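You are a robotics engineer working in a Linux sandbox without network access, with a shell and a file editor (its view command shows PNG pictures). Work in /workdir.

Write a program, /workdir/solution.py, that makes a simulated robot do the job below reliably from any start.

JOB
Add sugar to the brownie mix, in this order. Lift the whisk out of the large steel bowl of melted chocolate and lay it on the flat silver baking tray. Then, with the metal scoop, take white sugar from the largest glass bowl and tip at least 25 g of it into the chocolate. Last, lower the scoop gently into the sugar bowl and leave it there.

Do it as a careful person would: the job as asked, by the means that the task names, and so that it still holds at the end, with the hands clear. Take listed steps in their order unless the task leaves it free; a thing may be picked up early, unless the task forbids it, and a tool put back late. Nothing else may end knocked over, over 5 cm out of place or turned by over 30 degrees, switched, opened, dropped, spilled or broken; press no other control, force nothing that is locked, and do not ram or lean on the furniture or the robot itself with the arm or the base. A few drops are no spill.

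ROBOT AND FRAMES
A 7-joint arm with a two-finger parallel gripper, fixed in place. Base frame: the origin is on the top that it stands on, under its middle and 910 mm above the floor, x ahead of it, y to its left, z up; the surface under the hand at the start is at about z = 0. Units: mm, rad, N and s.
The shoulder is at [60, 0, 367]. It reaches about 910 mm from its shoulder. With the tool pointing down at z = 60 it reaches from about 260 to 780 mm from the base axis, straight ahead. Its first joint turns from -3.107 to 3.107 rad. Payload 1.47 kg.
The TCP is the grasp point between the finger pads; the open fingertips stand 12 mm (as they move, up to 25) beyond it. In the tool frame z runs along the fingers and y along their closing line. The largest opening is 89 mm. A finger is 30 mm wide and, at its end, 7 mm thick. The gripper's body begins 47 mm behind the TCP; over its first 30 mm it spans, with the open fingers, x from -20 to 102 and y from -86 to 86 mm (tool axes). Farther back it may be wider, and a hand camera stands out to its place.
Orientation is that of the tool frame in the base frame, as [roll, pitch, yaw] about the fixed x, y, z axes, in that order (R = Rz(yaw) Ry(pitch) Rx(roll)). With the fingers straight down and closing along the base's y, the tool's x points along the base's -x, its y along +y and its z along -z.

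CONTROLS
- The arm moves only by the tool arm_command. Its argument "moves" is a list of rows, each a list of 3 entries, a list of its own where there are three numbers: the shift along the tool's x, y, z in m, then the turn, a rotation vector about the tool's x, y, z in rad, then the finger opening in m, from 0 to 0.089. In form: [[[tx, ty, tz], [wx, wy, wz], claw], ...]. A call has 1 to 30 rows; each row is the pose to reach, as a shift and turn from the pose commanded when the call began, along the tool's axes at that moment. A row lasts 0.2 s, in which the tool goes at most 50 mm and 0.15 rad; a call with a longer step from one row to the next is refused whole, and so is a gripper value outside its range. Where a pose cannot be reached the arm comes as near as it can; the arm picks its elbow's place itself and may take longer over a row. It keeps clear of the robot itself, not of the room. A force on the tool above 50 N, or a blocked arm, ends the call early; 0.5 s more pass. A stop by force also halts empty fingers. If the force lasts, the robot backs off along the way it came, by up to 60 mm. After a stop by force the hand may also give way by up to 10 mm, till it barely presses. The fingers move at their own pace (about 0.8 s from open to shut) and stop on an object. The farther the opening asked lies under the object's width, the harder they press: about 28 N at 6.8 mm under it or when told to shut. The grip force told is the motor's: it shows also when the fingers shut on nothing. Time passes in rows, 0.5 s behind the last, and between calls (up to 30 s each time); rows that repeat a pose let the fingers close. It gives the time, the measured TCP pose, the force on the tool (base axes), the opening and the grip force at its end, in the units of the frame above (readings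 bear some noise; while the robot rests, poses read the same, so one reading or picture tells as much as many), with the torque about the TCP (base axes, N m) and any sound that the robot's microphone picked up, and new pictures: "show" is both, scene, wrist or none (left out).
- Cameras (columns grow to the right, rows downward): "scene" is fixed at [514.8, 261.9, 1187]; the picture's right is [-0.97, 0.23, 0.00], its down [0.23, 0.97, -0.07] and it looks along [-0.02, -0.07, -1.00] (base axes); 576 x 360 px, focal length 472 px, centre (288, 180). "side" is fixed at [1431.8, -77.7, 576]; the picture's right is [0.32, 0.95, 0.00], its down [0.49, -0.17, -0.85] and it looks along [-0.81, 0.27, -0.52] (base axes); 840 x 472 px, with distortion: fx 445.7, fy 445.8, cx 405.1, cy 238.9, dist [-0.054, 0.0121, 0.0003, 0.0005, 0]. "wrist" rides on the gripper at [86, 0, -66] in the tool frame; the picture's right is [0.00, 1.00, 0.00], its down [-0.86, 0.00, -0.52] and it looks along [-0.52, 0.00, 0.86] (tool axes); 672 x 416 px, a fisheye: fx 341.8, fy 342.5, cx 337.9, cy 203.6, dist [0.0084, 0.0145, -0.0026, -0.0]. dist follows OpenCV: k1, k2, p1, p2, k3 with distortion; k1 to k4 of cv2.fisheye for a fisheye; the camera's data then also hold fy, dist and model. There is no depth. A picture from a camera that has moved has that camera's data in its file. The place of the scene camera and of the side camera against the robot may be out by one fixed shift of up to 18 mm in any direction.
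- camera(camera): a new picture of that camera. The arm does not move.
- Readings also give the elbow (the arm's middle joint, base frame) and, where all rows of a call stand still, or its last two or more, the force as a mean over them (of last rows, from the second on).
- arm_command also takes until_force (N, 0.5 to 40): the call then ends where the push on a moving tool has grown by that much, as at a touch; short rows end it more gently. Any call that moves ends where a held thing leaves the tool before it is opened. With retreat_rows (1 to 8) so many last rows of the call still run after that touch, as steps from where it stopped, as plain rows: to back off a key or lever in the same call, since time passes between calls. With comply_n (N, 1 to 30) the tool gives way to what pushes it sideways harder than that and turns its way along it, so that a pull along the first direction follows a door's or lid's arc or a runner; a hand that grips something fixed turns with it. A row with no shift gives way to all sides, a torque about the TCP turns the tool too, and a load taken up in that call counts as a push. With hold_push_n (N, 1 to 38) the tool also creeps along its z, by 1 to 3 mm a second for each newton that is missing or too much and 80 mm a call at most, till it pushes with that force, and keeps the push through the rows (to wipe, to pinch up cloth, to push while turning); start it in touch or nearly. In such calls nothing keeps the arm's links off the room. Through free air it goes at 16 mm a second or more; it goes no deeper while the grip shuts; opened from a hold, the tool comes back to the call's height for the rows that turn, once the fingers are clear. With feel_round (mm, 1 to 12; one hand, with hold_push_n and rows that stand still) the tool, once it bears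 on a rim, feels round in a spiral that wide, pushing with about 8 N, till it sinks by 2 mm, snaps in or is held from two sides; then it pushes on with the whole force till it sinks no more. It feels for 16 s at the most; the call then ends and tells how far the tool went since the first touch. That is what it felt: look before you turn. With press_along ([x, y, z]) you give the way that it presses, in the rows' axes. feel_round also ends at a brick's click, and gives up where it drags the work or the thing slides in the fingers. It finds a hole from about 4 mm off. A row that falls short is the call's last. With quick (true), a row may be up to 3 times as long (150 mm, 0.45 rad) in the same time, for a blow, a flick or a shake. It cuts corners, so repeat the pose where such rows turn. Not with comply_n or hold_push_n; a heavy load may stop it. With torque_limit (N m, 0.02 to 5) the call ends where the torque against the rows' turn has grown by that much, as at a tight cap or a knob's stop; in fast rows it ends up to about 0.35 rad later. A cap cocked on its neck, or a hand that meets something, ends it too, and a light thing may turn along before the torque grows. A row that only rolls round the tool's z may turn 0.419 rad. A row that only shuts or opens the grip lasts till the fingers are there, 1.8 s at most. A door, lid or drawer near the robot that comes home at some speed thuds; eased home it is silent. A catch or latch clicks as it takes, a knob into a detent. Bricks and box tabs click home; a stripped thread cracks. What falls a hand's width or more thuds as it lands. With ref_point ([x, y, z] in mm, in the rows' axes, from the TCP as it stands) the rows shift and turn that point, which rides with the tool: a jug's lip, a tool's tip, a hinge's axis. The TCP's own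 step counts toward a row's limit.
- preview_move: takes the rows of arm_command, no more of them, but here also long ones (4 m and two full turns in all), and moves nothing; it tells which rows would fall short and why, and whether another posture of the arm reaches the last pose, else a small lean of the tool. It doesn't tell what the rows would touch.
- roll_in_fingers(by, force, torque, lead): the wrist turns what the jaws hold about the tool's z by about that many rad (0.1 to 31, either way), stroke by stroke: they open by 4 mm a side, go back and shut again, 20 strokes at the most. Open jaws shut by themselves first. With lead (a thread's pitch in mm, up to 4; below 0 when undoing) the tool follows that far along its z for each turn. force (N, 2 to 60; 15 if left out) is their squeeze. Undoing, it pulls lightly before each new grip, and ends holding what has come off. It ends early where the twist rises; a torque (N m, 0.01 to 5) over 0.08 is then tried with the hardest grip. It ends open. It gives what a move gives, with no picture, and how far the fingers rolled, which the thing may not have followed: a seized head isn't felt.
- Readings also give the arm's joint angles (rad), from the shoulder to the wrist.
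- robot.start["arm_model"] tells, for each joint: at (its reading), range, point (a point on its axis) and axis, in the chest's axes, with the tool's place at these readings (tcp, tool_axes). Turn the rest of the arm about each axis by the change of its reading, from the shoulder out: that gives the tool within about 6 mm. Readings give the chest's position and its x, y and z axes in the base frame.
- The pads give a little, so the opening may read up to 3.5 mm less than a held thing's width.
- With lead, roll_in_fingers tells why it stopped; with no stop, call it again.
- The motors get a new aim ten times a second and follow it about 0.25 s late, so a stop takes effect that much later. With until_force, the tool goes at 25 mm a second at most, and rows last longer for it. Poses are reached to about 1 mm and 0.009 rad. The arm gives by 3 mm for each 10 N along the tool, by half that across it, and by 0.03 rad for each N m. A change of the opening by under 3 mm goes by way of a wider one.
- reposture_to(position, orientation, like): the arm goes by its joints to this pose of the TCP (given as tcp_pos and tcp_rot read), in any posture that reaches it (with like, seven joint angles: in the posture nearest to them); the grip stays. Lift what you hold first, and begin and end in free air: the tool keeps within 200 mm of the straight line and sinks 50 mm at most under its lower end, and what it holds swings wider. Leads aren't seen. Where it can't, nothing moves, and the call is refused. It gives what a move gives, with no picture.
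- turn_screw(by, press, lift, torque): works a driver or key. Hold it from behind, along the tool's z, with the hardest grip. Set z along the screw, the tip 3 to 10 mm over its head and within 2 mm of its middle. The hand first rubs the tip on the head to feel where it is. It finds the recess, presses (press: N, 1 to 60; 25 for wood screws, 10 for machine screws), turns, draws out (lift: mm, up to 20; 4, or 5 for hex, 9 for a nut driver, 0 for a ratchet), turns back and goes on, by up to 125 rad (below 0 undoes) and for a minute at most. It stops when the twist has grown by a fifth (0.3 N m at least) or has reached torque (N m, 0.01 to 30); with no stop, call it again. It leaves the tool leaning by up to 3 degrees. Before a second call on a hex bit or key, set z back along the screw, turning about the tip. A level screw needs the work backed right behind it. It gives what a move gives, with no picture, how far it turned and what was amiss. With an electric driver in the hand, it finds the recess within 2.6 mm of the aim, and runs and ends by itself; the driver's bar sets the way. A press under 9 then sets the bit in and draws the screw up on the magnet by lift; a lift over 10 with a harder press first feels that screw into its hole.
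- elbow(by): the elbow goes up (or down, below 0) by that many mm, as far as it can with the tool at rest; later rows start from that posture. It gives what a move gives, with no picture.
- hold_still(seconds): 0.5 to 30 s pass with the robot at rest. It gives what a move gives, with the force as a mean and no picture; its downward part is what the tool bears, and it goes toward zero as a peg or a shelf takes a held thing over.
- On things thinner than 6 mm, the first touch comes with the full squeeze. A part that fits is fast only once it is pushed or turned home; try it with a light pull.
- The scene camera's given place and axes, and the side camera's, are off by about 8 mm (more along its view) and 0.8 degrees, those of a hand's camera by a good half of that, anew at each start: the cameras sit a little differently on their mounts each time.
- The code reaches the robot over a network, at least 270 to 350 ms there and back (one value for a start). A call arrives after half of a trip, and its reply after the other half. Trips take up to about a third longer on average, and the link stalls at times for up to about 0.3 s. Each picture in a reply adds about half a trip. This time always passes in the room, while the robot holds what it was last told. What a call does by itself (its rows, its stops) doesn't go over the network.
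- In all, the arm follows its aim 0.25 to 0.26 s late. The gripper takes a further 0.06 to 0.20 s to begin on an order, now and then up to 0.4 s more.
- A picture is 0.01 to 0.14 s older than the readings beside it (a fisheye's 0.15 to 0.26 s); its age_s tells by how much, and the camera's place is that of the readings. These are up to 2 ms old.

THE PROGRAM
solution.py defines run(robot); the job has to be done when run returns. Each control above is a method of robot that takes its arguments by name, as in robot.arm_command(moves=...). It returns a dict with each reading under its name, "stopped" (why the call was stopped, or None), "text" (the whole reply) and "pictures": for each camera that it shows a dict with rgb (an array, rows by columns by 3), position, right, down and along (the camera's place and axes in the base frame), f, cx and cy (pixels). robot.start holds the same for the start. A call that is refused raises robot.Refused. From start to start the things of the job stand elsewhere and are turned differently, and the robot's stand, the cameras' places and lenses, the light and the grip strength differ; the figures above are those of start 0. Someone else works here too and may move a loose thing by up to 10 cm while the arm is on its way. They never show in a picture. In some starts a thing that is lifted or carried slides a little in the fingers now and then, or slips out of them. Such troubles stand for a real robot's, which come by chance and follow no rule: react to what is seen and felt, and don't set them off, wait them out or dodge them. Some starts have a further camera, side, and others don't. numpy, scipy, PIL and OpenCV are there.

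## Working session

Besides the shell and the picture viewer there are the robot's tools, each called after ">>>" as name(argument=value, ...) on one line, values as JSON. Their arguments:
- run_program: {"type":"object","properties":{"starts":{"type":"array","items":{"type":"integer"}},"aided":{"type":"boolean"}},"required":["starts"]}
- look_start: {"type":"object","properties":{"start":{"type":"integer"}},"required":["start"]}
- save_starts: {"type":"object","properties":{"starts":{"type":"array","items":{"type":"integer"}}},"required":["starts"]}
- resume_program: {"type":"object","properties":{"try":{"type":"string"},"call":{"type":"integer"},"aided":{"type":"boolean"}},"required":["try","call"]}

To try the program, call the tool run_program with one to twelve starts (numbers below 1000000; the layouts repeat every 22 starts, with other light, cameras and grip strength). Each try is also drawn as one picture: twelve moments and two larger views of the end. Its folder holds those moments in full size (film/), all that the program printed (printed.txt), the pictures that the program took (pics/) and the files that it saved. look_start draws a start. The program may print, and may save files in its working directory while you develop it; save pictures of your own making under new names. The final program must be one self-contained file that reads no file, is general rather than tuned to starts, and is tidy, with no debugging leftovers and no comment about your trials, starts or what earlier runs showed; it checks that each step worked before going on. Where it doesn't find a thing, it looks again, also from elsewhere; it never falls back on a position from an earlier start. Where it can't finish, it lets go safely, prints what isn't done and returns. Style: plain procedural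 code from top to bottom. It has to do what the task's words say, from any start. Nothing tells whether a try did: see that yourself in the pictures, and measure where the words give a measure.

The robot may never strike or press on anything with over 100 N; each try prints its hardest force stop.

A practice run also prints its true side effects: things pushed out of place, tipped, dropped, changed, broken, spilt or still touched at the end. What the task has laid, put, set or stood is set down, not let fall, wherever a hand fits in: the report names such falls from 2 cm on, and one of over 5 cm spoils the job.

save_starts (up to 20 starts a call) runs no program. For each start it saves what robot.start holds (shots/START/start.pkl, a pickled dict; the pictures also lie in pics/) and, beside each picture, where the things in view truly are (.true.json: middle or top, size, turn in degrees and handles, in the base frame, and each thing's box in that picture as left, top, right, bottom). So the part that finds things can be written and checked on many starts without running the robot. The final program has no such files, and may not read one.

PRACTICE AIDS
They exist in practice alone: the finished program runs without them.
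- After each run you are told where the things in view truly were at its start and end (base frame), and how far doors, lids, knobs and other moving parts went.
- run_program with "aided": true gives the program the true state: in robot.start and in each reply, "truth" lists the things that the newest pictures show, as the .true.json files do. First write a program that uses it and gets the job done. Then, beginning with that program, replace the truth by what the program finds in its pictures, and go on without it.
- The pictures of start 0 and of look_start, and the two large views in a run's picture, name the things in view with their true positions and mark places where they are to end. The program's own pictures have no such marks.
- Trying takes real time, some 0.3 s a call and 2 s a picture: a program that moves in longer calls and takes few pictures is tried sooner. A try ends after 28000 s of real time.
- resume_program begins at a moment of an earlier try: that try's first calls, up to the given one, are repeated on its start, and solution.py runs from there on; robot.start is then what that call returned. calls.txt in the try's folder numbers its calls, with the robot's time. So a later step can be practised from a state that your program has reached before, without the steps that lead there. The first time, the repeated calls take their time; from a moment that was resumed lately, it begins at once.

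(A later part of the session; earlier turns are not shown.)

```bash
cd /workdir; wc -l main.py; sed -n 1,330p main.py
```

```text
995 main.py
"""Adds sugar to the brownie mix.

The whisk goes from the steel bowl onto the baking tray, a scoop of sugar goes into the chocolate,
and the scoop is left in the sugar bowl. Things are found by matching their outlines to the edges
in the pictures. Units are mm, rad and N; a pose is a pair (place, axes).
"""
from itertools import product

import cv2
import numpy as np
from scipy.spatial.transform import Rotation

rad = np.radians
UP = np.array([0.0, 0.0, 1.0])
ORIGIN = (np.zeros(3), np.eye(3))
FINGERS_DOWN = np.diag([1.0, -1.0, -1.0])   # the tool's axes in those of a thing held from above
OPEN = 89
TRAVEL_HEIGHT = 250
UPRIGHT_REACH = 430                         # here the upper arm stands upright and can untwist on the spot
RIM_HEIGHT = 106
SCOOP_TIP = np.array([148.0, 0.0, -18.0])
WHISK_MIDDLE = np.array([115.0, 0.0, 0.0])
WHISK_LEVER = 230                           # from the grip to where the wires bear
ENOUGH_GRAMS = 40                           # 25 g and a margin for the noise of the force sensor
LOOKOUTS = np.array([(450, 0, 0), (700, 280, 0), (330, 280, 0), (750, -80, 0), (400, -280, 0)], float)

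# Ways of the scoop's tip: (mm beyond the bowl's middle, height, degrees nose down).
HOVER = (85, 175, -14)
DIP = [(20, 160, 20), (-41, 130, 57), (-41, 55, 57)]
DIG = [(-41, 8, 57), (1, 8, 42), (52, 8, 30), (70, 12, 26), (82, 21, 21), (94, 35, 13), (102, 52, 5),
       (106, 72, 0), (110, 100, -8)]
POUR = [(20, 150, 0), (-10, 140, 18), (-20, 130, 36), (-25, 125, 54), (-25, 125, 72), (-25, 130, 90),
        (-25, 140, 108)]
LAY_DOWN = [(65, 130, 10), (65, 70, 20), (65, 10, 20)]

# The hand's lean away from the robot, least and most. Near the robot an outward lean keeps wrist and
# shoulder off their straight positions, where the elbow would wander.
UPRIGHT, OUTWARD = (-4, 4), (9, 90)
MOST_ROLL = rad(25)

state = {}   # the robot, its newest reading, what it holds and how, and its camera's calibration
where = {}   # the pose in which each thing was last seen


# ---------------------------------------------------------------- geometry

def unit(vector):
    return np.asarray(vector, float) / np.linalg.norm(vector)


def heading(angle):
    return np.stack([np.cos(angle), np.sin(angle), np.zeros_like(angle)], -1)


def attitude(yaw, pitch=0.0, roll=0.0):
    """Axes of a thing that heads along yaw with its nose down by pitch."""
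    return Rotation.from_euler("ZYX", [yaw, pitch, roll]).as_matrix()


def angles(axes):
    """Yaw, pitch and roll: the inverse of attitude."""
    return Rotation.from_matrix(axes).as_euler("ZYX")


def compose(outer, inner):
    return outer[0] + outer[1] @ inner[0], outer[1] @ inner[1]


def inverse(pose):
    return -pose[1].T @ pose[0], pose[1].T


def placed(pose, points):
    return pose[0] + np.asarray(points, float) @ pose[1].T


def shifted(pose, by):
    return pose[0] + by, pose[1]


def gap(a, b):
    """Distance between two places, seen from above."""
    return np.linalg.norm((a - b)[..., :2], axis=-1)


def difference(a, b):
    """How far apart two poses are, a turn of 0.01 rad counting as 1 mm."""
    return np.linalg.norm(a[0] - b[0]) + 100 * Rotation.from_matrix(a[1].T @ b[1]).magnitude()


def from_shoulder(place):
    """Bearing and distance of a place from the shoulder, seen from above."""
    return np.arctan2(place[1], place[0] - 60), np.hypot(place[0] - 60, place[1])


def box(xs, ys, zs):
    return np.array([(x, y, z) for x in xs for y in ys for z in zs], float)


# ---------------------------------------------------------------- outlines of the things

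def outline(lines, step):
    """Points along polylines, each with a second point that gives the line's direction."""
    pairs = []
    for line in lines:
        line = np.array(line, float)
        length = np.r_[0, np.cumsum(np.linalg.norm(np.diff(line, axis=0), axis=1))]
        count = max(1, round(length[-1] / step))
        along = (np.arange(count) + 0.5) * length[-1] / count
        pairs.append([np.column_stack([np.interp(s, length, c) for c in line.T]) for s in (along, along + 0.5)])
    return np.concatenate(pairs, axis=1)


def mirrored(*lines):
    return [np.array(line) * [1, side, 1] for line in lines for side in (1, -1)]


def ring(radius, z):
    return [radius * heading(a) + z * UP for a in np.linspace(0, 2 * np.pi, 181)]


def rectangle(x, y, z):
    return mirrored([(20 - x, y, z), (x - 20, y, z)], [(x, 0, z), (x, y - 20, z)], [(-x, 0, z), (-x, y - 20, z)])


# Bowls and tray have their origin on the counter. The two tools have it in the handle, where they
# are gripped, with x toward the working end. "rest" is the height and pitch of a thing that lies on
# the counter, "doubt" is what a search leaves open (mm and degrees, along and about its own axes),
# "filling" tells whether a bowl's contents are light or dark, and "sure" is the score that counts.
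THINGS = {
    "steel bowl": dict(
        shape=outline([ring(149, 105), ring(138, 106), ring(110, 45)], 8),
        rest=(0, 0), yaws=[0], doubt=(8, 8, 0, 0, 0, 0), filling=-1, sure=0.4, radius=150),
    "sugar bowl": dict(
        shape=outline([ring(126, 106), ring(121.3, 106), ring(98, 37)], 8),
        rest=(0, 0), yaws=[0], doubt=(8, 8, 0, 0, 0, 0), filling=1, sure=0.4, radius=128),
    "tray": dict(
        shape=outline(rectangle(191, 134, 18) + rectangle(177.5, 118, 4), 8),
        rest=(0, 0), yaws=range(-90, 90, 6), doubt=(8, 8, 0, 0, 0, 3), sure=0.45),
    "scoop": dict(
        shape=outline(mirrored(
            [(17, 0, 10), (17, 35, 10)],
            [(17, 35, 10), (65, 37, 11), (100, 37.5, 8.5), (127.5, 34, -5), (141, 21.5, -11.5), SCOOP_TIP],
            [(0, 7.6, 0), (-14, 8.1, 0.5), (-33, 10, 3.8), (-51, 10.9, 6.3), (-66, 9, 9), (-71.5, 0, 12)]), 3),
        rest=(23.5, 0), yaws=range(0, 360, 10), doubt=(8, 8, 0, 12, 0, 5), sure=0.56),
    "whisk": dict(
        shape=np.concatenate([
            outline(mirrored([(-42, 12.3, 0), (35, 12.4, 0), (70, 11, 0), (102, 8.5, 0)]), 3),
            outline(mirrored([(-47, 0, 0), (-46, 9, 0)]), 1.2),
            outline(mirrored([(110, 8, 0), (190, 30, 0), (215, 34, 0)]), 6)], axis=1),
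        rest=(17, -4.6), yaws=range(0, 360, 6), doubt=(8, 8, 0, 0, 0, 4), sure=0.7),
}

# How a tool is gripped: the opening on the way in, the hand's lean toward the working end, how far the
# TCP stays above its seat, the lowest the fingers may go, how far they slide forward before they shut,
# what a look from close by may still correct, and the seats to choose from (x, y, z, degrees of roll).
GRIPS = {
    "whisk": dict(claw=OPEN, lean=10, above=8, floor=7, slide=0, doubt=(0, 3, 0, 0, 0, 2),
                  seats=[(0, 0, 0, 0), (-14, 0, 0, 0), (-28, 0, 0, 0)]),
    "scoop": dict(claw=38, lean=0, above=4, floor=2.5, slide=8, doubt=(3, 3, 0, 5, 0, 2),
                  seats=[(0, 0, 0, 0)]),
}
NECK_GRIP = dict(claw=60, lean=0, above=8, floor=22, slide=0, doubt=(0, 3, 0, 0, 0, 2),
                 seats=[(96, 0, 0, -35), (96, 0, 0, 35)])
WALL_GRIP = dict(claw=22, lean=0, above=11, floor=2.5, slide=0, doubt=(3, 3, 0, 5, 0, 2),
                 seats=[(60, 37, 11, -15), (60, -37, 11, 15)])
HAND_BODY = np.vstack([box([-38, 0, 38], [-51, 0, 51], [-75, -110, -150]),
                       box([-60], [-35, 0, 35], [-75, -125]), box([70, 105], [-18, 18], [-60, -100])])
OPEN_FINGERS = outline(mirrored(
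    [(16, 50.8, -2), (16, 50.8, 8)], [(16, 50, 9), (16, 46, 9)],
    [(13, 44.5, 10.4), (-13, 44.5, 10.4)], [(-14.6, 44.5, 8), (-14.6, 44.5, -20)]), 1.2)


def finger_parts(opening):
    """Points on the pads and knuckles in the tool frame."""
    tip = np.interp(opening, [30, 45, 60, OPEN], [25, 23.7, 21, 12.3])
    inner = opening / 2
    pad = box([-16, 16], [inner, inner + 8], np.linspace(tip, tip - 40, 5))
    flank = np.linspace((inner + 20, tip - 40), (52 + 0.43 * opening, tip - 76), 5)
    knuckle = np.vstack([box([-20, 20], np.linspace(inner, outer, 7), [z]) for outer, z in flank])
    return mirrored(pad, knuckle)


def hand_points(opening):
    """Points on the hand in the tool frame, before and after the fingers shut on a handle."""
    return np.vstack(finger_parts(opening) + finger_parts(20) + [HAND_BODY])


# ---------------------------------------------------------------- pictures

def project(view, points):
    """Pixels (column, row) of points in the base frame."""
    place, axes = view["pose"]
    x, y, z = np.moveaxis(((points - place) @ axes).astype(np.float32), -1, 0)
    if view.get("model") == "fisheye":
        k = view["dist"]
        off_axis = np.hypot(x, y) + 1e-6
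        t = np.arctan2(off_axis, z)
        scale = t * (1 + t**2 * (k[0] + t**2 * (k[1] + t**2 * k[2]))) / off_axis
    else:
        scale = 1 / np.maximum(z, 1)
    return np.stack([view["cx"] + view["f"] * x * scale, view["cy"] + view.get("fy", view["f"]) * y * scale], -1)


def sample(image, pixels):
    return cv2.remap(image, pixels.astype(np.float32), None, cv2.INTER_LINEAR)


def thin_edges(logs):
    """Edges of brightness or colour, one pixel wide, as vectors of twice their angle and at most 1 long."""
    layers = np.dstack([logs.mean(2), 1.5 * (logs[..., 0] - logs[..., 2])])
    gx = cv2.Sobel(layers, cv2.CV_32F, 1, 0, scale=1 / 8)
    gy = cv2.Sobel(layers, cv2.CV_32F, 0, 1, scale=1 / 8)
    edges = np.dstack([(gx * gx - gy * gy).sum(2), (2 * gx * gy).sum(2)])
    power = np.linalg.norm(edges, axis=2)
    angle = np.arctan2(edges[..., 1], edges[..., 0]) / 2
    across = np.dstack([np.cos(angle), np.sin(angle)])
    pixels = np.dstack(np.indices(power.shape)[::-1])
    crest = (power >= sample(power, pixels + across)) & (power > sample(power, pixels - across))
    return edges * (crest / (power + 0.03**2))[..., None].astype(np.float32)


def blurred_edges(view, blur):
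    edges = cv2.GaussianBlur(view["edges"] * view["free"][..., None], (0, 0), blur) * np.float32(2.5 * blur)
    return edges / np.maximum(1, np.linalg.norm(edges, axis=2, keepdims=True))


def camera_pose(picture):
    return np.array(picture["position"], float), np.column_stack([picture[k] for k in ("right", "down", "along")])


def make_view(picture, pose):
    """A picture with its camera's pose, its edges and a mask of what is not hidden."""
    logs = np.log(cv2.GaussianBlur(picture["rgb"].astype(np.float32), (0, 0), 0.9) + 20)
    return dict(picture, pose=pose, light=logs.mean(2), edges=thin_edges(logs),
                free=np.ones(logs.shape[:2], np.float32))


def hide(view, points):
    hull = cv2.convexHull(project(view, points).astype(np.int32))
    cv2.fillConvexPoly(view["free"], hull, 0)
    cv2.polylines(view["free"], [hull], True, 0, 8)


def in_sight(view, points):
    return sample(view["free"], project(view, points[None]))[0] > 0.5


def agreement(view, edges, shape, places, axes):
    """For each of many poses, how well the picture's edges bear out the shape (1 at best)."""
    a, b = (project(view, places[:, None] + points @ axes.transpose(0, 2, 1)) for points in shape)
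    dx, dy = np.moveaxis(b - a, -1, 0)
    seen = sample(edges, a)
    return ((seen[..., 0] * (dy * dy - dx * dx) - seen[..., 1] * 2 * dx * dy) / (dx * dx + dy * dy + 1e-9)).mean(1)


def fit(view, shape, pose, doubt):
    """Score and pose of the best match near a pose, by ever narrower random trials on ever sharper edges."""
    shape = shape[:, in_sight(view, placed(pose, shape[0]))]
    if shape.shape[1] < 20:
        return 0.0, pose
    pixels_per_mm = view["f"] / np.linalg.norm(placed(pose, shape[0]) - view["pose"][0], axis=1).mean()
    widest = np.clip(0.6 * max(doubt[:3]) * pixels_per_mm, 1.2, 14)
    doubt = np.r_[doubt[:3], rad(doubt[3:])]

    def poses(trials):
        steps = trials * doubt
        return placed(pose, steps[:, :3]), pose[1] @ Rotation.from_rotvec(steps[:, 3:]).as_matrix()

    mean, spread = np.zeros(6), np.eye(6)
    for blur in np.geomspace(widest, max(1.2, 0.6 * pixels_per_mm), 4):
        edges = blurred_edges(view, blur)
        for _ in range(4):
            trials = state["random"].multivariate_normal(mean, spread, 150) * (doubt > 0)
            scores = agreement(view, edges, shape, *poses(trials)) - 0.003 * (trials**2).sum(1)
            best = trials[np.argsort(-scores)[:15]]
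            spread = 0.3 * spread + 0.7 * (best - mean).T @ (best - mean) / len(best)
            mean = best.mean(0)
    places, axes = poses(mean[None])
    return agreement(view, edges, shape, places, axes)[0] - 0.003 * mean @ mean, (places[0], axes[0])


def best_of(matches):
    return max(matches, key=lambda match: match[0])


def filling_fits(view, name, pose):
    """The share of a bowl's contents that looks as light or as dark as it should."""
    points = placed(pose, ring(35, 40) + ring(70, 40))
    points = points[in_sight(view, points)]
    if not len(points):
        return 0.0
    light = sample(view["light"], project(view, points[None])) - np.median(view["light"][view["free"] > 0])
    return np.mean(light * THINGS[name]["filling"] > 0)


def search(view, name, candidates):
    """Score and pose of a thing, given groups of candidate poses: (many places, their common axes)."""
    thing = THINGS[name]
    sparse = thing["shape"][:, ::thing["shape"].shape[1] // 40]
    places = np.vstack([group for group, _ in candidates])
    owner = np.repeat(np.arange(len(candidates)), [len(group) for group, _ in candidates])
    edges = blurred_edges(view, 5 * view["f"] / np.linalg.norm(places.mean(0) - view["pose"][0]))
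    scores = np.concatenate([agreement(view, edges, sparse, group, axes[None]) for group, axes in candidates])
    matches = []
    for _ in range(5):
        i = scores.argmax()
        scores[gap(places, places[i]) < 20] = -1
        score, pose = fit(view, thing["shape"], (places[i], candidates[owner[i]][1]), thing["doubt"])
        score *= min(1, in_sight(view, placed(pose, sparse[0])).mean() / view.get("share", 0.7))
        if "filling" in thing and "share" not in view:
            score *= min(1, filling_fits(view, name, pose) / 0.6)
        matches.append((score, pose))
    return best_of(matches)


def grid(centre, reach, z):
    steps = np.arange(-reach, reach + 1, 10)
    return box(centre[0] + steps, centre[1] + steps, [z])


def lying(name, centre, reach):
    """Candidate poses of a thing that lies on the counter."""
    z, pitch = THINGS[name]["rest"]
    places = grid(centre, reach, z)
    return [(places, attitude(rad(yaw), rad(pitch))) for yaw in THINGS[name]["yaws"]]


def whisk_on_rim(bowl, yaw, along, skew=0.0):
    """The pose of a whisk that crosses the rim so far along itself: wires in the bowl, or handle on the counter."""
```

```bash
cd /workdir; sed -n 330,680p main.py
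```

```text
    """The pose of a whisk that crosses the rim so far along itself: wires in the bowl, or handle on the counter."""
    height, slope = (119.5, 78 / (WHISK_LEVER - along)) if along < 100 else (137, -122 / (along + 47))
    axes = attitude(yaw, np.arcsin(slope))
    return bowl + height * UP - 139 * heading(yaw + skew) - along * axes[:, 0], axes


def leaning_whisk(bowl, alongs):
    """Candidate poses of the whisk on the bowl's rim."""
    return [whisk_on_rim(bowl, yaw, along, rad(np.arange(-36, 37, 3)))
            for yaw in rad(np.arange(0, 360, 4)) for along in alongs]


def leaning_scoop(bowl):
    """Candidate poses of the scoop with its lip in the sugar and its handle toward the rim."""
    return [(grid(bowl - 70 * heading(yaw), 40, 35 + 148 * np.sin(pitch)), attitude(yaw, pitch))
            for yaw in rad(np.arange(0, 360, 10)) for pitch in rad([14, 22, 30])]


def calibrate(picture):
    """Finds how the wrist camera really sits from where the open fingers show in the pictures so far."""
    state["finger pictures"].append(picture["rgb"])
    view = make_view(dict(picture, rgb=np.mean(state["finger pictures"], axis=0)), ORIGIN)
    fingers = placed(inverse(state["mount"]), OPEN_FINGERS)
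    score, pose = best_of(fit(view, fingers, (depth * UP, np.eye(3)), (4, 4, 4, 0.3, 0.3, 0.3))
                          for depth in (-10, -4, 0, 4, 10))
    if score > 0.6:
        state["mount error"] = inverse(pose)


def wrist_view():
    picture = state["robot"].camera(camera="wrist")["pictures"]["wrist"]
    if opening() > OPEN - 2 and len(state["finger pictures"]) < 4:
        calibrate(picture)
    view = make_view(picture, compose(camera_pose(picture), state["mount error"]))
    view["tool"] = compose(camera_pose(picture), inverse(state["mount"]))
    for part in finger_parts(opening()):
        hide(view, placed(view["tool"], part))
    return view


def scene_view(reply):
    picture = reply["pictures"]["scene"]
    return make_view(picture, camera_pose(picture))


# ---------------------------------------------------------------- the arm

def tool():
    reading = state["reading"]
    return np.array(reading["tcp_pos"], float), Rotation.from_euler("xyz", reading["tcp_rot"]).as_matrix()


def opening():
    return state["reading"]["opening"]


def forward(joints):
    """The tool's pose at these joint angles, and a point and direction of each joint's axis."""
    arm = state["arm"]
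    turns = Rotation.from_rotvec(arm["axis"] * (joints - arm["at"])[:, None]).as_matrix()
    link, points, axes = (arm["chest"], np.eye(3)), [], []
    for point, axis, turn in zip(arm["point"], arm["axis"], turns):
        points.append(placed(link, point))
        axes.append(link[1] @ axis)
        link = compose(link, (point - turn @ point, turn))
    return compose(link, (arm["tcp"], arm["tool_axes"].T)), np.array(points), np.array(axes)


def solve_joints(pose, joints):
    """Miss in mm and joint angles for a tool pose, with the elbow up and the joints off their stops."""
    low, high = state["arm"]["range"].T
    for turn in range(80):
        reached, points, axes = forward(joints)
        error = np.r_[(pose[0] - reached[0]) / 300, Rotation.from_matrix(pose[1] @ reached[1].T).as_rotvec()]
        jacobian = np.vstack([np.cross(axes, reached[0] - points).T / 300, axes.T])
        damped = jacobian.T @ np.linalg.inv(jacobian @ jacobian.T + 1e-3 * np.eye(6))
        ease = np.clip(joints, low + 0.35, high - 0.35) - joints
        ease[2] -= 0.3 * joints[2]
        step = damped @ error + (turn < 65) * (np.eye(7) - damped @ jacobian) @ ease
        joints = np.clip(joints + step / max(1, np.abs(step).max() / 0.3), low + 0.03, high - 0.03)
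    return 300 * np.linalg.norm(error), joints


def posture(pose):
    """Miss in mm and joint angles of the most natural posture for a tool pose."""
    bearing = from_shoulder(pose[0])[0]
    wrist = (bearing - np.arctan2(-pose[1][0, 1], pose[1][1, 1])) % (2 * np.pi) - np.pi
    seeds = [np.array([bearing, 0.2, 0, 2, 0, 1, np.clip(last, -2.8, 2.8)])
             for last in (wrist, wrist - np.sign(wrist) * 2 * np.pi) if abs(last) < 3.8]
    return min((solve_joints(pose, seed) for seed in seeds),
               key=lambda found: found[0] + abs(found[1][2]) + 0.3 * abs(found[1][6]))


def toward_limit(place):
    """The level direction from a place toward the nearer limit of the arm's reach."""
    bearing, distance = from_shoulder(place)
    return heading(bearing) * (1 if distance > 450 else -1)


def reachable(pose):
    """Whether the arm gets to a tool pose with a little to spare."""
    return posture(shifted(pose, 10 * toward_limit(pose[0])))[0] < 1.5


def within_reach(pose):
    """The tool pose, shifted if it is too far from the shoulder or too near it."""
    for distance in range(0, 200, 10):
        easier = shifted(pose, -distance * toward_limit(pose[0]))
        if reachable(easier):
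            return easier
    raise RuntimeError("a place is out of reach")


def note(reading):
    """Takes in the reply to a move and makes sure that a held thing is still between the fingers."""
    state["reading"] = reading
    name = state["held"]
    if name and (opening() < 8 or "left the tool" in (reading["stopped"] or "")):
        state["held"] = None
        where[name] = compose(tool(), state["hold"])
        raise RuntimeError(f"the {name} is not in the fingers")


def move(poses, step=40, turn=0.12, touch=None):
    """Leads the tool straight through poses, at most step and turn per row. A push of touch N ends it: True."""
    way = [tool()]
    for goal in poses:
        last = way[-1]
        spin = Rotation.from_matrix(last[1].T @ goal[1]).as_rotvec()
        count = int(max(np.linalg.norm(goal[0] - last[0]) / step, np.linalg.norm(spin) / turn)) + 1
        way += [(last[0] + share * (goal[0] - last[0]), last[1] @ Rotation.from_rotvec(share * spin).as_matrix())
                for share in np.arange(1, count + 1) / count]
    del way[0]
    options = {"until_force": touch} if touch else {"quick": True} if turn > 0.15 else {}
    while way:
        part = way[:min(30, int(2.9 / turn))]
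        rows = [[(shift / 1000).tolist(), Rotation.from_matrix(axes).as_rotvec().tolist(), state["claw"] / 1000]
                for shift, axes in (compose(inverse(tool()), pose) for pose in part)]
        note(state["robot"].arm_command(moves=rows, **options))
        if state["reading"]["stopped"] and touch:
            return True
        misses = [difference(tool(), pose) for pose in part]
        if state["reading"]["stopped"] or min(misses) > 16:
            raise RuntimeError(f"the arm fell short ({state['reading']['stopped'] or 'out of reach'})")
        del way[:len(part) if misses[-1] < 6 else np.argmin(misses) + 1]
    return False


def set_fingers(width):
    state["claw"] = width
    note(state["robot"].arm_command(moves=[[[0, 0, 0], [0, 0, 0], width / 1000]] * 2))


def drawn_back(pose, distance):
    return shifted(pose, -distance * pose[1][:, 2])


def raised_to(pose, height):
    return shifted(pose, max(0, height - pose[0][2]) * UP)


def swing_to(pose, stages=1):
    """Goes to a tool pose by the joints, into the most natural posture."""
    goal = posture(pose)[1]
    for left in range(stages, 0, -1):
        joints = goal + (state["reading"]["joint angles"] - goal) * (left - 1) / left
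        place, axes = forward(joints)[0] if left > 1 else pose
        note(state["robot"].reposture_to(position=place.tolist(), like=joints.tolist(),
                                         orientation=Rotation.from_matrix(axes).as_euler("xyz").tolist()))


def travel(pose):
    """Goes to a tool pose above everything on the counter, turning the wrist whichever way it must."""
    if tool()[0][2] < TRAVEL_HEIGHT - 30:
        move([within_reach(raised_to(tool(), TRAVEL_HEIGHT))], step=25)
    above = within_reach(raised_to(pose, TRAVEL_HEIGHT))
    try:
        swing_to(above)
    except state["robot"].Refused:
        bearing, distance = from_shoulder(tool()[0])
        move([shifted(tool(), (UPRIGHT_REACH - distance) * heading(bearing))], step=25)
        swing_to((np.array([520.0, 0.0, 380.0]), FINGERS_DOWN), stages=3)
        swing_to(above, stages=3)
    if np.linalg.norm(pose[0] - tool()[0]) > 5:
        move([pose], step=30)


def carry(pose):
    """Takes a held thing smoothly to a tool pose; the wrist swings round only where it would run out of turn."""
    here = tool()
    if abs(posture(pose)[1][6] - state["reading"]["joint angles"][6]) > 2.6:
        return travel(pose)
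    spin = Rotation.from_matrix(here[1].T @ pose[1]).as_rotvec()
    halfway = (here[0] + pose[0]) / 2, here[1] @ Rotation.from_rotvec(spin / 2).as_matrix()
    move([within_reach(halfway), pose], step=22, turn=0.09)


def holding(pose):
    """The tool pose that gives the held thing this pose."""
    return compose(pose, inverse(state["hold"]))


def rest(seconds):
    note(state["robot"].hold_still(seconds=seconds))


def weight(seconds):
    """What the hand bears in grams, but for the sensor's offset."""
    rest(seconds)
    return -state["reading"]["mean force"][2] / 9.81e-3


def back_off():
    """Gets a low hand clear: upward with a held thing, backward without one."""
    if state["held"]:
        move([within_reach(shifted(tool(), max(0, 140 - lowest_held()) * UP))], step=10)
    elif tool()[0][2] < TRAVEL_HEIGHT - 30:
        move([drawn_back(tool(), 50)], step=15)
        move([within_reach(drawn_back(tool(), 90))])


def lowest_held():
    return placed(compose(tool(), state["hold"]), THINGS[state["held"]]["shape"][0])[:, 2].min() - 15


def release(width):
    where[state["held"]] = compose(tool(), state["hold"])
    state["held"] = None
    set_fingers(width)
    back_off()


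# ---------------------------------------------------------------- finding things

def middle(name, pose):
    return placed(pose, THINGS[name]["shape"][0].mean(0))


def look_down(place):
    """Brings the wrist camera over a place, or as near to that as is easy for the arm."""
    if opening() < OPEN - 2:
        set_fingers(OPEN)
    bearing, distance = from_shoulder(place)
    short = distance - np.clip(distance, 300, 740)
    axes = attitude(bearing - np.pi / 2) @ attitude(0, 0, np.arctan2(short, 470)) @ FINGERS_DOWN
    travel(compose((np.r_[place[:2], 470] - short * heading(bearing), axes), inverse(state["mount"])))


def ways_to_rest(name, place):
    """Each way in which a thing may rest around a place: its candidate poses and the score that counts."""
    yield lying(name, place, 120 if state["held"] else 280), THINGS[name]["sure"]
    if name == "scoop" and gap(where["sugar bowl"][0], place) < 250:
        yield leaning_scoop(where["sugar bowl"][0]), 0.35
    if name == "whisk" and gap(where["steel bowl"][0], place) < 280:
        yield leaning_whisk(where["steel bowl"][0], range(-10, 61, 7)), 0.48
        if state["taken at"]:
            yield leaning_whisk(where["steel bowl"][0], range(180, 241, 8)), 0.56


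def spot(name, place):
    """The pose of a thing around a place in a new wrist picture, or None."""
    view = wrist_view()
    if state["held"]:
        hide(view, placed(compose(view["tool"], state["hold"]), THINGS[state["held"]]["shape"][0]))
        view["share"] = 0.25
    if name == "scoop":
        hide(view, placed(where["tray"], THINGS["tray"]["shape"][0]))
    matches = []
    for candidates, sure in ways_to_rest(name, place):
        score, pose = search(view, name, candidates)
        matches.append((score - sure, pose))
    margin, pose = best_of(matches)
    return pose if margin > 0 else None


def glimpse(name, view):
    """Notes where the scene camera sees a thing, if it does."""
    score, pose = search(view, name, lying(name, (580, 120), 450))
    if score > 0.45:
        where[name] = pose
    return score > 0.45


def guesses(name):
    """Where to look: where the thing was, then by turns where the scene camera sees it and all over the counter."""
    if name in where:
        yield middle(name, where[name])
    for place in LOOKOUTS:
        if glimpse(name, scene_view(state["robot"].camera(camera="scene"))):
            yield middle(name, where[name])
        yield place


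def look_for(name, place, go_over):
    """The pose of a thing around a place, or None. As a held tool may hide it, it is looked for past either side."""
    for aside in (0, 100, -100) if state["held"] else (0,):
        go_over(place - aside * toward_limit(place))
        pose = spot(name, place)
        if pose is not None:
            return pose
    return None


def locate(name, go_over=look_down):
    """Finds a thing from right above it; go_over takes the hand over a place."""
    for place in guesses(name):
        for _ in range(3):
            pose = look_for(name, place, go_over)
            if pose is None:
                break
            where[name] = pose
            if gap(middle(name, pose), place) < 60:
                return
            place = middle(name, pose)
    raise RuntimeError(f"the {name} is not to be seen")


# ---------------------------------------------------------------- picking up

def clearance(points):
    """The least distance of some points from the walls of the two bowls."""
    return min(np.maximum(np.abs(gap(points, where[bowl][0]) - THINGS[bowl]["radius"] + 8) - 8,
                          points[:, 2] - RIM_HEIGHT).min() for bowl in ("steel bowl", "sugar bowl") if bowl in where)


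def plan_grip(name, grip):
    """The tool's pose in the frame of a thing: as upright as the bowls and the arm's reach allow."""
    hand = hand_points(grip["claw"])
    level = attitude(*angles(where[name][1])[:2])
    options = []
    for (*seat, slant), roll, lean in product(grip["seats"], (0, -10, 10, -20, 20, -30, 30), (0, 12, -12)):
        axes = level @ attitude(0, 0, rad(slant + roll)) @ attitude(0, -rad(grip["lean"] + lean)) @ FINGERS_DOWN
        pose = drawn_back((placed(where[name], seat), axes), grip["above"])
        pose = drawn_back(pose, max(0, grip["floor"] - placed(pose, hand)[:, 2].min()) / -axes[2, 2])
        room = clearance(placed(pose, hand))
        options.append((min(room, 10) + 0.01 * room - 0.15 * abs(roll) - 0.25 * abs(lean) + 0.1 * seat[0], pose))
    for _, pose in sorted(options, key=lambda option: -option[0]):
        if reachable(pose) and reachable(drawn_back(pose, 110)):
            return compose(inverse(where[name]), pose)
    raise RuntimeError(f"the {name} is out of reach")


def confirm(name, doubt):
    """Makes sure from close by that a thing is still where it was, and corrects its pose."""
    score, pose = fit(wrist_view(), THINGS[name]["shape"], where[name], doubt)
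    if score < 0.4:
        raise RuntimeError(f"the {name} is no longer where it was")
    where[name] = pose


def approach(name, grip):
```

```bash
cd /workdir; sed -n 680,1100p main.py
```

```text
def approach(name, grip):
    """Brings the fingers around a tool that has just been located, looking again on the way. Tells the plan."""
    behind = [-1.5 * grip["slide"], 0, 0]
    travel(drawn_back(compose(where[name], shifted(plan_grip(name, grip), behind)), 110))
    set_fingers(grip["claw"])
    confirm(name, grip["doubt"])
    plan = plan_grip(name, grip)
    move([drawn_back(compose(where[name], shifted(plan, behind)), 60)], step=15)
    confirm(name, grip["doubt"])
    goal = compose(where[name], shifted(plan, behind))
    if move([goal], step=5, touch=5) and np.linalg.norm(tool()[0] - goal[0]) > 6:
        raise RuntimeError(f"the hand met something on its way to the {name}")
    confirm(name, grip["doubt"])
    return plan


def pick_up(name, grip):
    plan = approach(name, grip)
    if grip["slide"]:
        state["claw"] = 24
        move([compose(where[name], shifted(plan, [0.7 * grip["slide"], 0, 0]))], step=3)
    state["held"], state["hold"], state["taken at"] = name, inverse(plan), tool()
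    set_fingers(0)


def scoop_has_room(shift, room):
    """Whether the lying scoop, shifted so, would leave an upright hand on its handle that far from the bowls."""
    place, axes = where["scoop"]
    hand = place + shift + GRIPS["scoop"]["above"] * UP, attitude(angles(axes)[0]) @ FINGERS_DOWN
    return clearance(placed(hand, hand_points(GRIPS["scoop"]["claw"]))) > room


def shift_scoop():
    """Pinches the side wall of a scoop that lies close to a bowl, and shifts it till the hand has room."""
    for distance, angle in product(range(20, 121, 10), range(0, 360, 20)):
        shift = distance * heading(rad(angle))
        place, axes = goal = shifted(where["scoop"], shift)
        if (scoop_has_room(shift, 20) and clearance(placed(goal, THINGS["scoop"]["shape"][0])) > 20
                and reachable((place + 110 * UP, axes @ FINGERS_DOWN))):
            break
    else:
        raise RuntimeError("there is no free place for the scoop")
    approach("scoop", WALL_GRIP)
    try:
        set_fingers(0)
        move([shifted(tool(), by) for by in (4 * UP, shift + 4 * UP, shift)], step=5)
    finally:
        set_fingers(WALL_GRIP["claw"])
    where["scoop"] = goal
    back_off()


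# ---------------------------------------------------------------- the whisk

def whisk_on_tray():
    ends = placed(compose(inverse(where["tray"]), where["whisk"]), [(-45, 0, 0), (265, 0, 0)])
    return np.all(np.abs(ends) < (185, 125, 60))


def whisk_over_tray(place, height, pitch):
    """The tool pose that holds the whisk over a place, along the tray's diagonal."""
    yaw = angles(where["tray"][1])[0] + rad(26)
    grip = np.r_[place[:2], height] - WHISK_MIDDLE[0] * heading(yaw)
    return within_reach(holding((grip, attitude(yaw, pitch))))


def lift_whisk():
    """Draws the whisk out slowly, so that it flings no chocolate, and lets it drip."""
    place, axes = state["hold"]
    state["hold"] = place, FINGERS_DOWN @ attitude(0, angles(FINGERS_DOWN @ axes)[1])
    move([within_reach(shifted(tool(), 60 * UP))], step=5)
    back_off()
    rest(3)


def lay_whisk():
    """Lowers the whisk till its wires touch the tray, then its handle too, and lets go."""
    locate("tray", lambda place: carry(whisk_over_tray(place, 165, 0)))
    place, pitch = where["tray"][0], 0.0
    move([whisk_over_tray(place, 85, pitch)], step=20)
    for _ in range(4):
        if not move([whisk_over_tray(place, 5, pitch)], step=3, touch=2):
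            raise RuntimeError("the whisk did not touch the tray")
        height = compose(tool(), state["hold"])[0][2]
        if height < 32:
            return release(55)
        pitch -= min(height - 25, 50) / WHISK_LEVER
        move([whisk_over_tray(place, height, pitch)], step=5, turn=0.04)
    raise RuntimeError("the whisk does not come down on the tray")


def return_whisk():
    """Takes a whisk that has slid out over the rim by its neck and sets it back, so that its handle is in reach."""
    pick_up("whisk", NECK_GRIP)
    lift_whisk()
    goal = holding(whisk_on_rim(where["steel bowl"][0], angles(where["whisk"][1])[0], 40))
    carry(shifted(goal, 110 * UP))
    move([shifted(goal, -10 * UP)], step=4, touch=3)
    release(NECK_GRIP["claw"])


def move_whisk():
    if not state["held"]:
        locate("tray")
        locate("steel bowl")
        where.setdefault("whisk", where["steel bowl"])
        locate("whisk")
        if whisk_on_tray():
            return
        if angles(where["whisk"][1])[1] < rad(-15):
            return_whisk()
            locate("whisk")
        pick_up("whisk", GRIPS["whisk"])
        lift_whisk()
    lay_whisk()
    locate("tray")
    locate("whisk")
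    if not whisk_on_tray():
        raise RuntimeError("the whisk is not on the tray")


# ---------------------------------------------------------------- the sugar

def scoop_way(place, way, lean, bearing=-90):
    """Tool poses that lead the scoop's tip along a way over a place, heading at a bearing from the arm's line.

    The scoop is rolled as far as it takes to keep the hand's lean away from the robot between two angles.
    """
    yaw = from_shoulder(place)[0] + rad(bearing)
    askew = angles(FINGERS_DOWN @ state["hold"][1])[2]
    roll = np.clip(askew - np.clip(askew, *rad(lean)), -MOST_ROLL, MOST_ROLL)
    poses = []
    for beyond, height, pitch in way:
        axes = attitude(yaw, rad(pitch), roll)
        poses.append(holding((np.r_[place[:2], height] + beyond * heading(yaw) - axes @ SCOOP_TIP, axes)))
    return poses


def hovering(place):
    """The tool pose that holds the scoop over a place with its nose up, so that nothing falls out."""
    return within_reach(scoop_way(place, [HOVER], UPRIGHT)[0])


def see_hold():
    """Finds how the scoop sits in the fingers now."""
    view = wrist_view()
    expected = compose(view["tool"], state["hold"])
    score, pose = best_of(
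        fit(view, THINGS["scoop"]["shape"], (expected[0], expected[1] @ attitude(0, rad(pitch))), (3, 1.5, 3, 8, 5, 2))
        for pitch in (0, 10, -10, 20))
    if score > 0.45:
        state["hold"] = compose(inverse(view["tool"]), pose)


def hover(place):
    see_hold()
    carry(hovering(place))
    see_hold()


def scoop_in_bowl():
    return gap(middle("scoop", where["scoop"]), where["sugar bowl"][0]) < 90


def take_scoop():
    state["tare"] = state["full"] = None
    locate("sugar bowl")
    locate("scoop")
    if not scoop_in_bowl() and not scoop_has_room(0, 0):
        shift_scoop()
        locate("scoop")
    pick_up("scoop", GRIPS["scoop"])
    back_off()
    see_hold()
    travel(hovering(where["sugar bowl"][0]))


def over_sugar():
    """Brings the scoop over the sugar bowl with the elbow up, and tells where the bowl is."""
    if abs(state["reading"]["joint angles"][2]) > 0.4:
        travel(hovering(where["sugar bowl"][0]))
    locate("sugar bowl", hover)
    return where["sugar bowl"][0]


def dig():
    """Pushes the scoop through the sugar and up the bowl's far side, each time from another side."""
    place = over_sugar()
    bearing = (-90, -125, -55)[state["digs"] % 3]
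    state["digs"] += 1
    top = scoop_way(place, [HOVER], OUTWARD, bearing)
    move(top + scoop_way(place, DIP, OUTWARD, bearing), step=22)
    if move(scoop_way(place, DIG, OUTWARD, bearing), step=5, turn=0.04, touch=20):
        raise RuntimeError("the scoop met something hard in the sugar bowl")
    move(top + [hovering(place)], step=8, turn=0.05)


def fill_scoop():
    hover(where["sugar bowl"][0])
    if state["tare"] is None:
        state["tare"] = weight(10)
        dig()
    while weight(10) - state["tare"] < 30:
        if state["digs"] > 8:
            raise RuntimeError("the scoop takes up no sugar")
        dig()
    hover(where["steel bowl"][0])
    state["full"] = weight(15)


def plan_pour():
    """The way for tipping out the scoop, as near to the middle of the chocolate as the arm reaches."""
    bowl = where["steel bowl"][0]
    for nearer, lean, bearing in product((0, 15, 30, 50, 70), (0, -10, -20), (-90, -115, -140)):
        way = scoop_way(bowl - nearer * heading(from_shoulder(bowl)[0]), POUR, (-90, lean), bearing)
        if all(reachable(pose) for pose in way[::-1]):
            return way
    raise RuntimeError("the chocolate is out of reach")


def pour():
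    """Tips the scoop out over the chocolate in one brisk turn, and counts the grams that left it."""
    locate("steel bowl", hover)
    top, way = hovering(where["steel bowl"][0]), plan_pour()
    move(way[:2], step=12, turn=0.06)
    move(way[2:], step=80, turn=0.35)
    rest(4)
    move(way[-2::-1] + [top], step=20, turn=0.1)
    state["tare"] = weight(15)
    state["grams"] += state["full"] - state["tare"]
    state["full"] = None


def add_sugar():
    for _ in range(4):
        if not state["held"]:
            take_scoop()
        if state["full"] is None:
            fill_scoop()
        pour()
        if state["grams"] >= ENOUGH_GRAMS:
            return
    raise RuntimeError("too little sugar has gone into the chocolate")


def leave_scoop():
    """Lowers the scoop till it bears on the sugar or the rim, and lets go."""
    if not state["held"]:
        locate("scoop")
        if scoop_in_bowl():
            return
        take_scoop()
    hover(where["sugar bowl"][0])
    above, low, down = scoop_way(over_sugar(), LAY_DOWN, OUTWARD)
    move([above, low], step=15, turn=0.08)
    move([down], step=3, touch=2)
    release(GRIPS["scoop"]["claw"])
    confirm("scoop", (6, 6, 6, 10, 6, 4))
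    if not scoop_in_bowl():
        raise RuntimeError("the scoop is not in the sugar bowl")


# ---------------------------------------------------------------- the job

def begin(robot):
    start = robot.start
    arm = {key: np.array(start["arm_model"][key], float)
           for key in ("at", "range", "point", "axis", "tcp", "tool_axes")}
    arm["axis"] /= np.linalg.norm(arm["axis"], axis=1, keepdims=True)
    arm["chest"] = np.array(start["chest position"], float)
    state.update(robot=robot, reading=start, arm=arm, claw=OPEN, held=None, grams=0.0, digs=0,
                 random=np.random.default_rng(0))
    state["mount"] = compose(inverse(tool()), camera_pose(start["pictures"]["wrist"]))
    state["mount error"], state["finger pictures"] = ORIGIN, [start["pictures"]["wrist"]["rgb"]]
    state["taken at"] = None
    where.clear()
    view = scene_view(start)
    for name in ("tray", "steel bowl", "sugar bowl", "scoop"):
        glimpse(name, view)


def succeeds(step, tries):
    """Runs a step, and after a trouble again from a safe height."""
    for attempt in range(tries):
        try:
            if attempt:
                rest(0.5)
                back_off()
            step()
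            return True
        except (RuntimeError, state["robot"].Refused) as trouble:
            print("Trouble:", trouble)
    return False


def let_go():
    """Sets a held thing down where it was taken from, and gets the hand clear."""
    rest(0.5)
    back_off()
    if state["held"]:
        carry(within_reach(shifted(state["taken at"], 140 * UP)))
        move([shifted(state["taken at"], -5 * UP)], step=4, touch=3)
        release(GRIPS[state["held"]]["claw"])


def run(robot):
    begin(robot)
    steps = [(move_whisk, "laying the whisk on the tray"),
             (add_sugar, "tipping 25 g of sugar into the chocolate"),
             (leave_scoop, "leaving the scoop in the sugar bowl")]
    for number, (step, _) in enumerate(steps):
        if not succeeds(step, 6):
            succeeds(let_go, 2)
            print("Not done:", "; ".join(words for _, words in steps[number:]))
            return
    print(f"Done: about {state['grams']:.0f} g of sugar went into the chocolate.")
```

```bash
cd /workdir; cat dbg.py; echo ------; cat res.py; echo -----; cat x14.py; ls runs | tail -30
```

```text
# ================================================================ debugging wrapper (not part of the final program)
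import pickle, time
np.set_printoptions(precision=0, suppress=True, linewidth=170)
D = dict(data=[], T={}, t0=time.time())
NAMES = {'steel balloon whisk': 'whisk', 'baking sheet': 'tray', 'flour scoop': 'scoop', 'large glass bowl of sugar': 'sugar bowl', 'large steel mixing bowl': 'steel bowl'}
def _truth(r):
    for t in r.get('truth') or []:
        k = NAMES.get(t['name'])
        if k: D['T'][k] = dict(t, c=np.array(t.get('centre', t.get('top')), float))
class Proxy:
    def __init__(self, robot): self.r = robot; self.start = robot.start; self.Refused = robot.Refused
    def __getattr__(self, k): return getattr(self.r, k)
    def camera(self, camera):
        r = self.r.camera(camera=camera); _truth(r)
        import inspect
        tag = '/'.join(f.function for f in inspect.stack()[2:7] if not f.function.startswith('_') and f.function != '<lambda>')
        D['data'].append(dict(tag=tag, cam=camera, pic=r['pictures'][camera], T=dict(D['T']), pose=tool(), opening=opening(), held=state['held'], hold=state.get('hold'), where=dict(where), mount=state['mount'], merr=state['mount error'], clock=state['reading']['clock']))
        return r
def _err(name, pose):
    t = D['T'].get(name)
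    if not t: return ''
    c = placed(pose, {'whisk': [115, 0, 0], 'scoop': [37, 1.5, -2.5]}.get(name, [0, 0, 0]))
    return str((c - t['c'])[:3 if name in GRIPS else 2])
LINE = []
def _flush(tag):
    print('%s t=%.0f r=%.0f' % (tag, state['reading']['clock'], time.time() - D['t0']), ' '.join(LINE)); LINE.clear()
_search0 = search
def search(view, name, candidates):
    s, p = _search0(view, name, candidates)
    if 'tool' in view and VERBOSE: LINE.append('%s:%.2f%s' % (name[:5], s, _err(name, p) if s > .4 else ''))
    return s, p
_weight0 = weight
def weight(seconds):
    w = _weight0(seconds)
    if seconds > 5: LINE.append('W%.0f' % w)
    return w
def _wrap(name):
    f = globals()[name]
    def _g(*a):
        try: return f(*a)
        finally:
            if state['held'] and name == 'pick_up': LINE.append('op%.1f hold%s%s' % (opening(), state['hold'][0], np.degrees(angles(FINGERS_DOWN @ state['hold'][1]))))
            if state['held'] == 'scoop' and name != 'pick_up': LINE.append('hold%s' % np.degrees(angles(FINGERS_DOWN @ state['hold'][1]))[1:])
            _flush(name)
    globals()[name] = _g
for _n in ('pick_up', 'lay_whisk', 'fill_scoop', 'pour', 'leave_scoop'): _wrap(_n)
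_release0 = release
def release(w):
    LINE.append('release z%.0f F%s' % (tool()[0][2], np.array(state['reading']['wrist_force']))); _release0(w)
VERBOSE = True
_run0 = run
def run(robot):
    _truth(robot.start)
    try: _run0(Proxy(robot))
    finally: pickle.dump(D['data'], open('data.pkl', 'wb'))
------


def restore(robot, run_name, index):
    e = pickle.load(open(f'/workdir/runs/{run_name}/data.pkl', 'rb'))[index]
    start = pickle.load(open('/workdir/shots/%d/start.pkl' % int(run_name.split('start')[1]), 'rb'))
    arm = {key: np.array(start["arm_model"][key], float) for key in ("at", "range", "point", "axis", "tcp", "tool_axes")}
    arm["axis"] /= np.linalg.norm(arm["axis"], axis=1, keepdims=True)
    arm["chest"] = np.array(start["chest position"], float)
    state.update(robot=Proxy(robot), reading=robot.start, arm=arm, claw=0 if e['held'] else OPEN, held=e['held'], hold=e['hold'], grams=0.0, random=np.random.default_rng(0), mount=e['mount'])
    state["mount error"], state["finger pictures"] = e['merr'], [0] * 4
    where.update(e['where'])
    if 'tcp_pos' not in robot.start: state['reading'] = robot.hold_still(seconds=.5)
def pic(*cams):
    for c in cams: state['robot'].camera(camera=c)
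def blank(robot, s, held=None, roll=0):
    import json, glob
    start = pickle.load(open('/workdir/shots/%d/start.pkl' % (s % 22), 'rb'))
    arm = {key: np.array(start["arm_model"][key], float) for key in ("at", "range", "point", "axis", "tcp", "tool_axes")}
    arm["axis"] /= np.linalg.norm(arm["axis"], axis=1, keepdims=True)
    arm["chest"] = np.array(start["chest position"], float)
    state.update(robot=Proxy(robot), arm=arm, claw=0 if held else OPEN, held=held, hold=(np.array([0, 0, 4.]), FINGERS_DOWN @ attitude(0, 0, rad(roll))), grams=0.0, digs=0, tare=None, full=None, random=np.random.default_rng(0))
    state['reading'] = start; state['mount'] = compose(inverse(tool()), camera_pose(start["pictures"]["wrist"]))
    state["mount error"], state["finger pictures"] = ORIGIN, [0] * 4
    state['reading'] = robot.hold_still(seconds=.5)
    d = {x['name']: x for x in json.load(open(glob.glob(f'/workdir/shots/{s % 22}/pics/*scene*.true.json')[0]))['things']}
    for n, k in NAMES.items():
        if k not in GRIPS: where[k] = (np.r_[d[n].get('centre', d[n].get('top'))[:2], 0.], np.eye(3))
-----
def run(robot):
    blank(robot, 119); state['claw'] = 0
    cam = 'side'
    try: robot.camera(camera=cam)
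    except Exception: cam = 'scene'
    for k in range(9):
        try: move([shifted(tool(), 11 * UP)], step=4)
        except RuntimeError as e: print(e)
        print(k, tool()[0], opening(), state['reading']['wrist_force'], state['reading'].get('sound'), state['reading']['stopped'])
        pic('wrist', cam)
        if opening() < 8: break
    rest(1); pic('wrist', cam)
047_start1
047_start10
047_start11
047_start2
047_start3
047_start4
047_start5
047_start6
047_start7
047_start8
047_start9
048_start108
049_start3
050_start13
050_start2
050_start4
050_start7
051_start112
051_start113
051_start114
051_start115
051_start116
051_start117
051_start118
051_start119
051_start120
051_start121
051_start122
051_start123
052_start119
```

```bash
cd /workdir; cp main.py main_v4.py; cat main.py dbg.py > solution.py; python -c "import solution"
```

```text
(no output)
```

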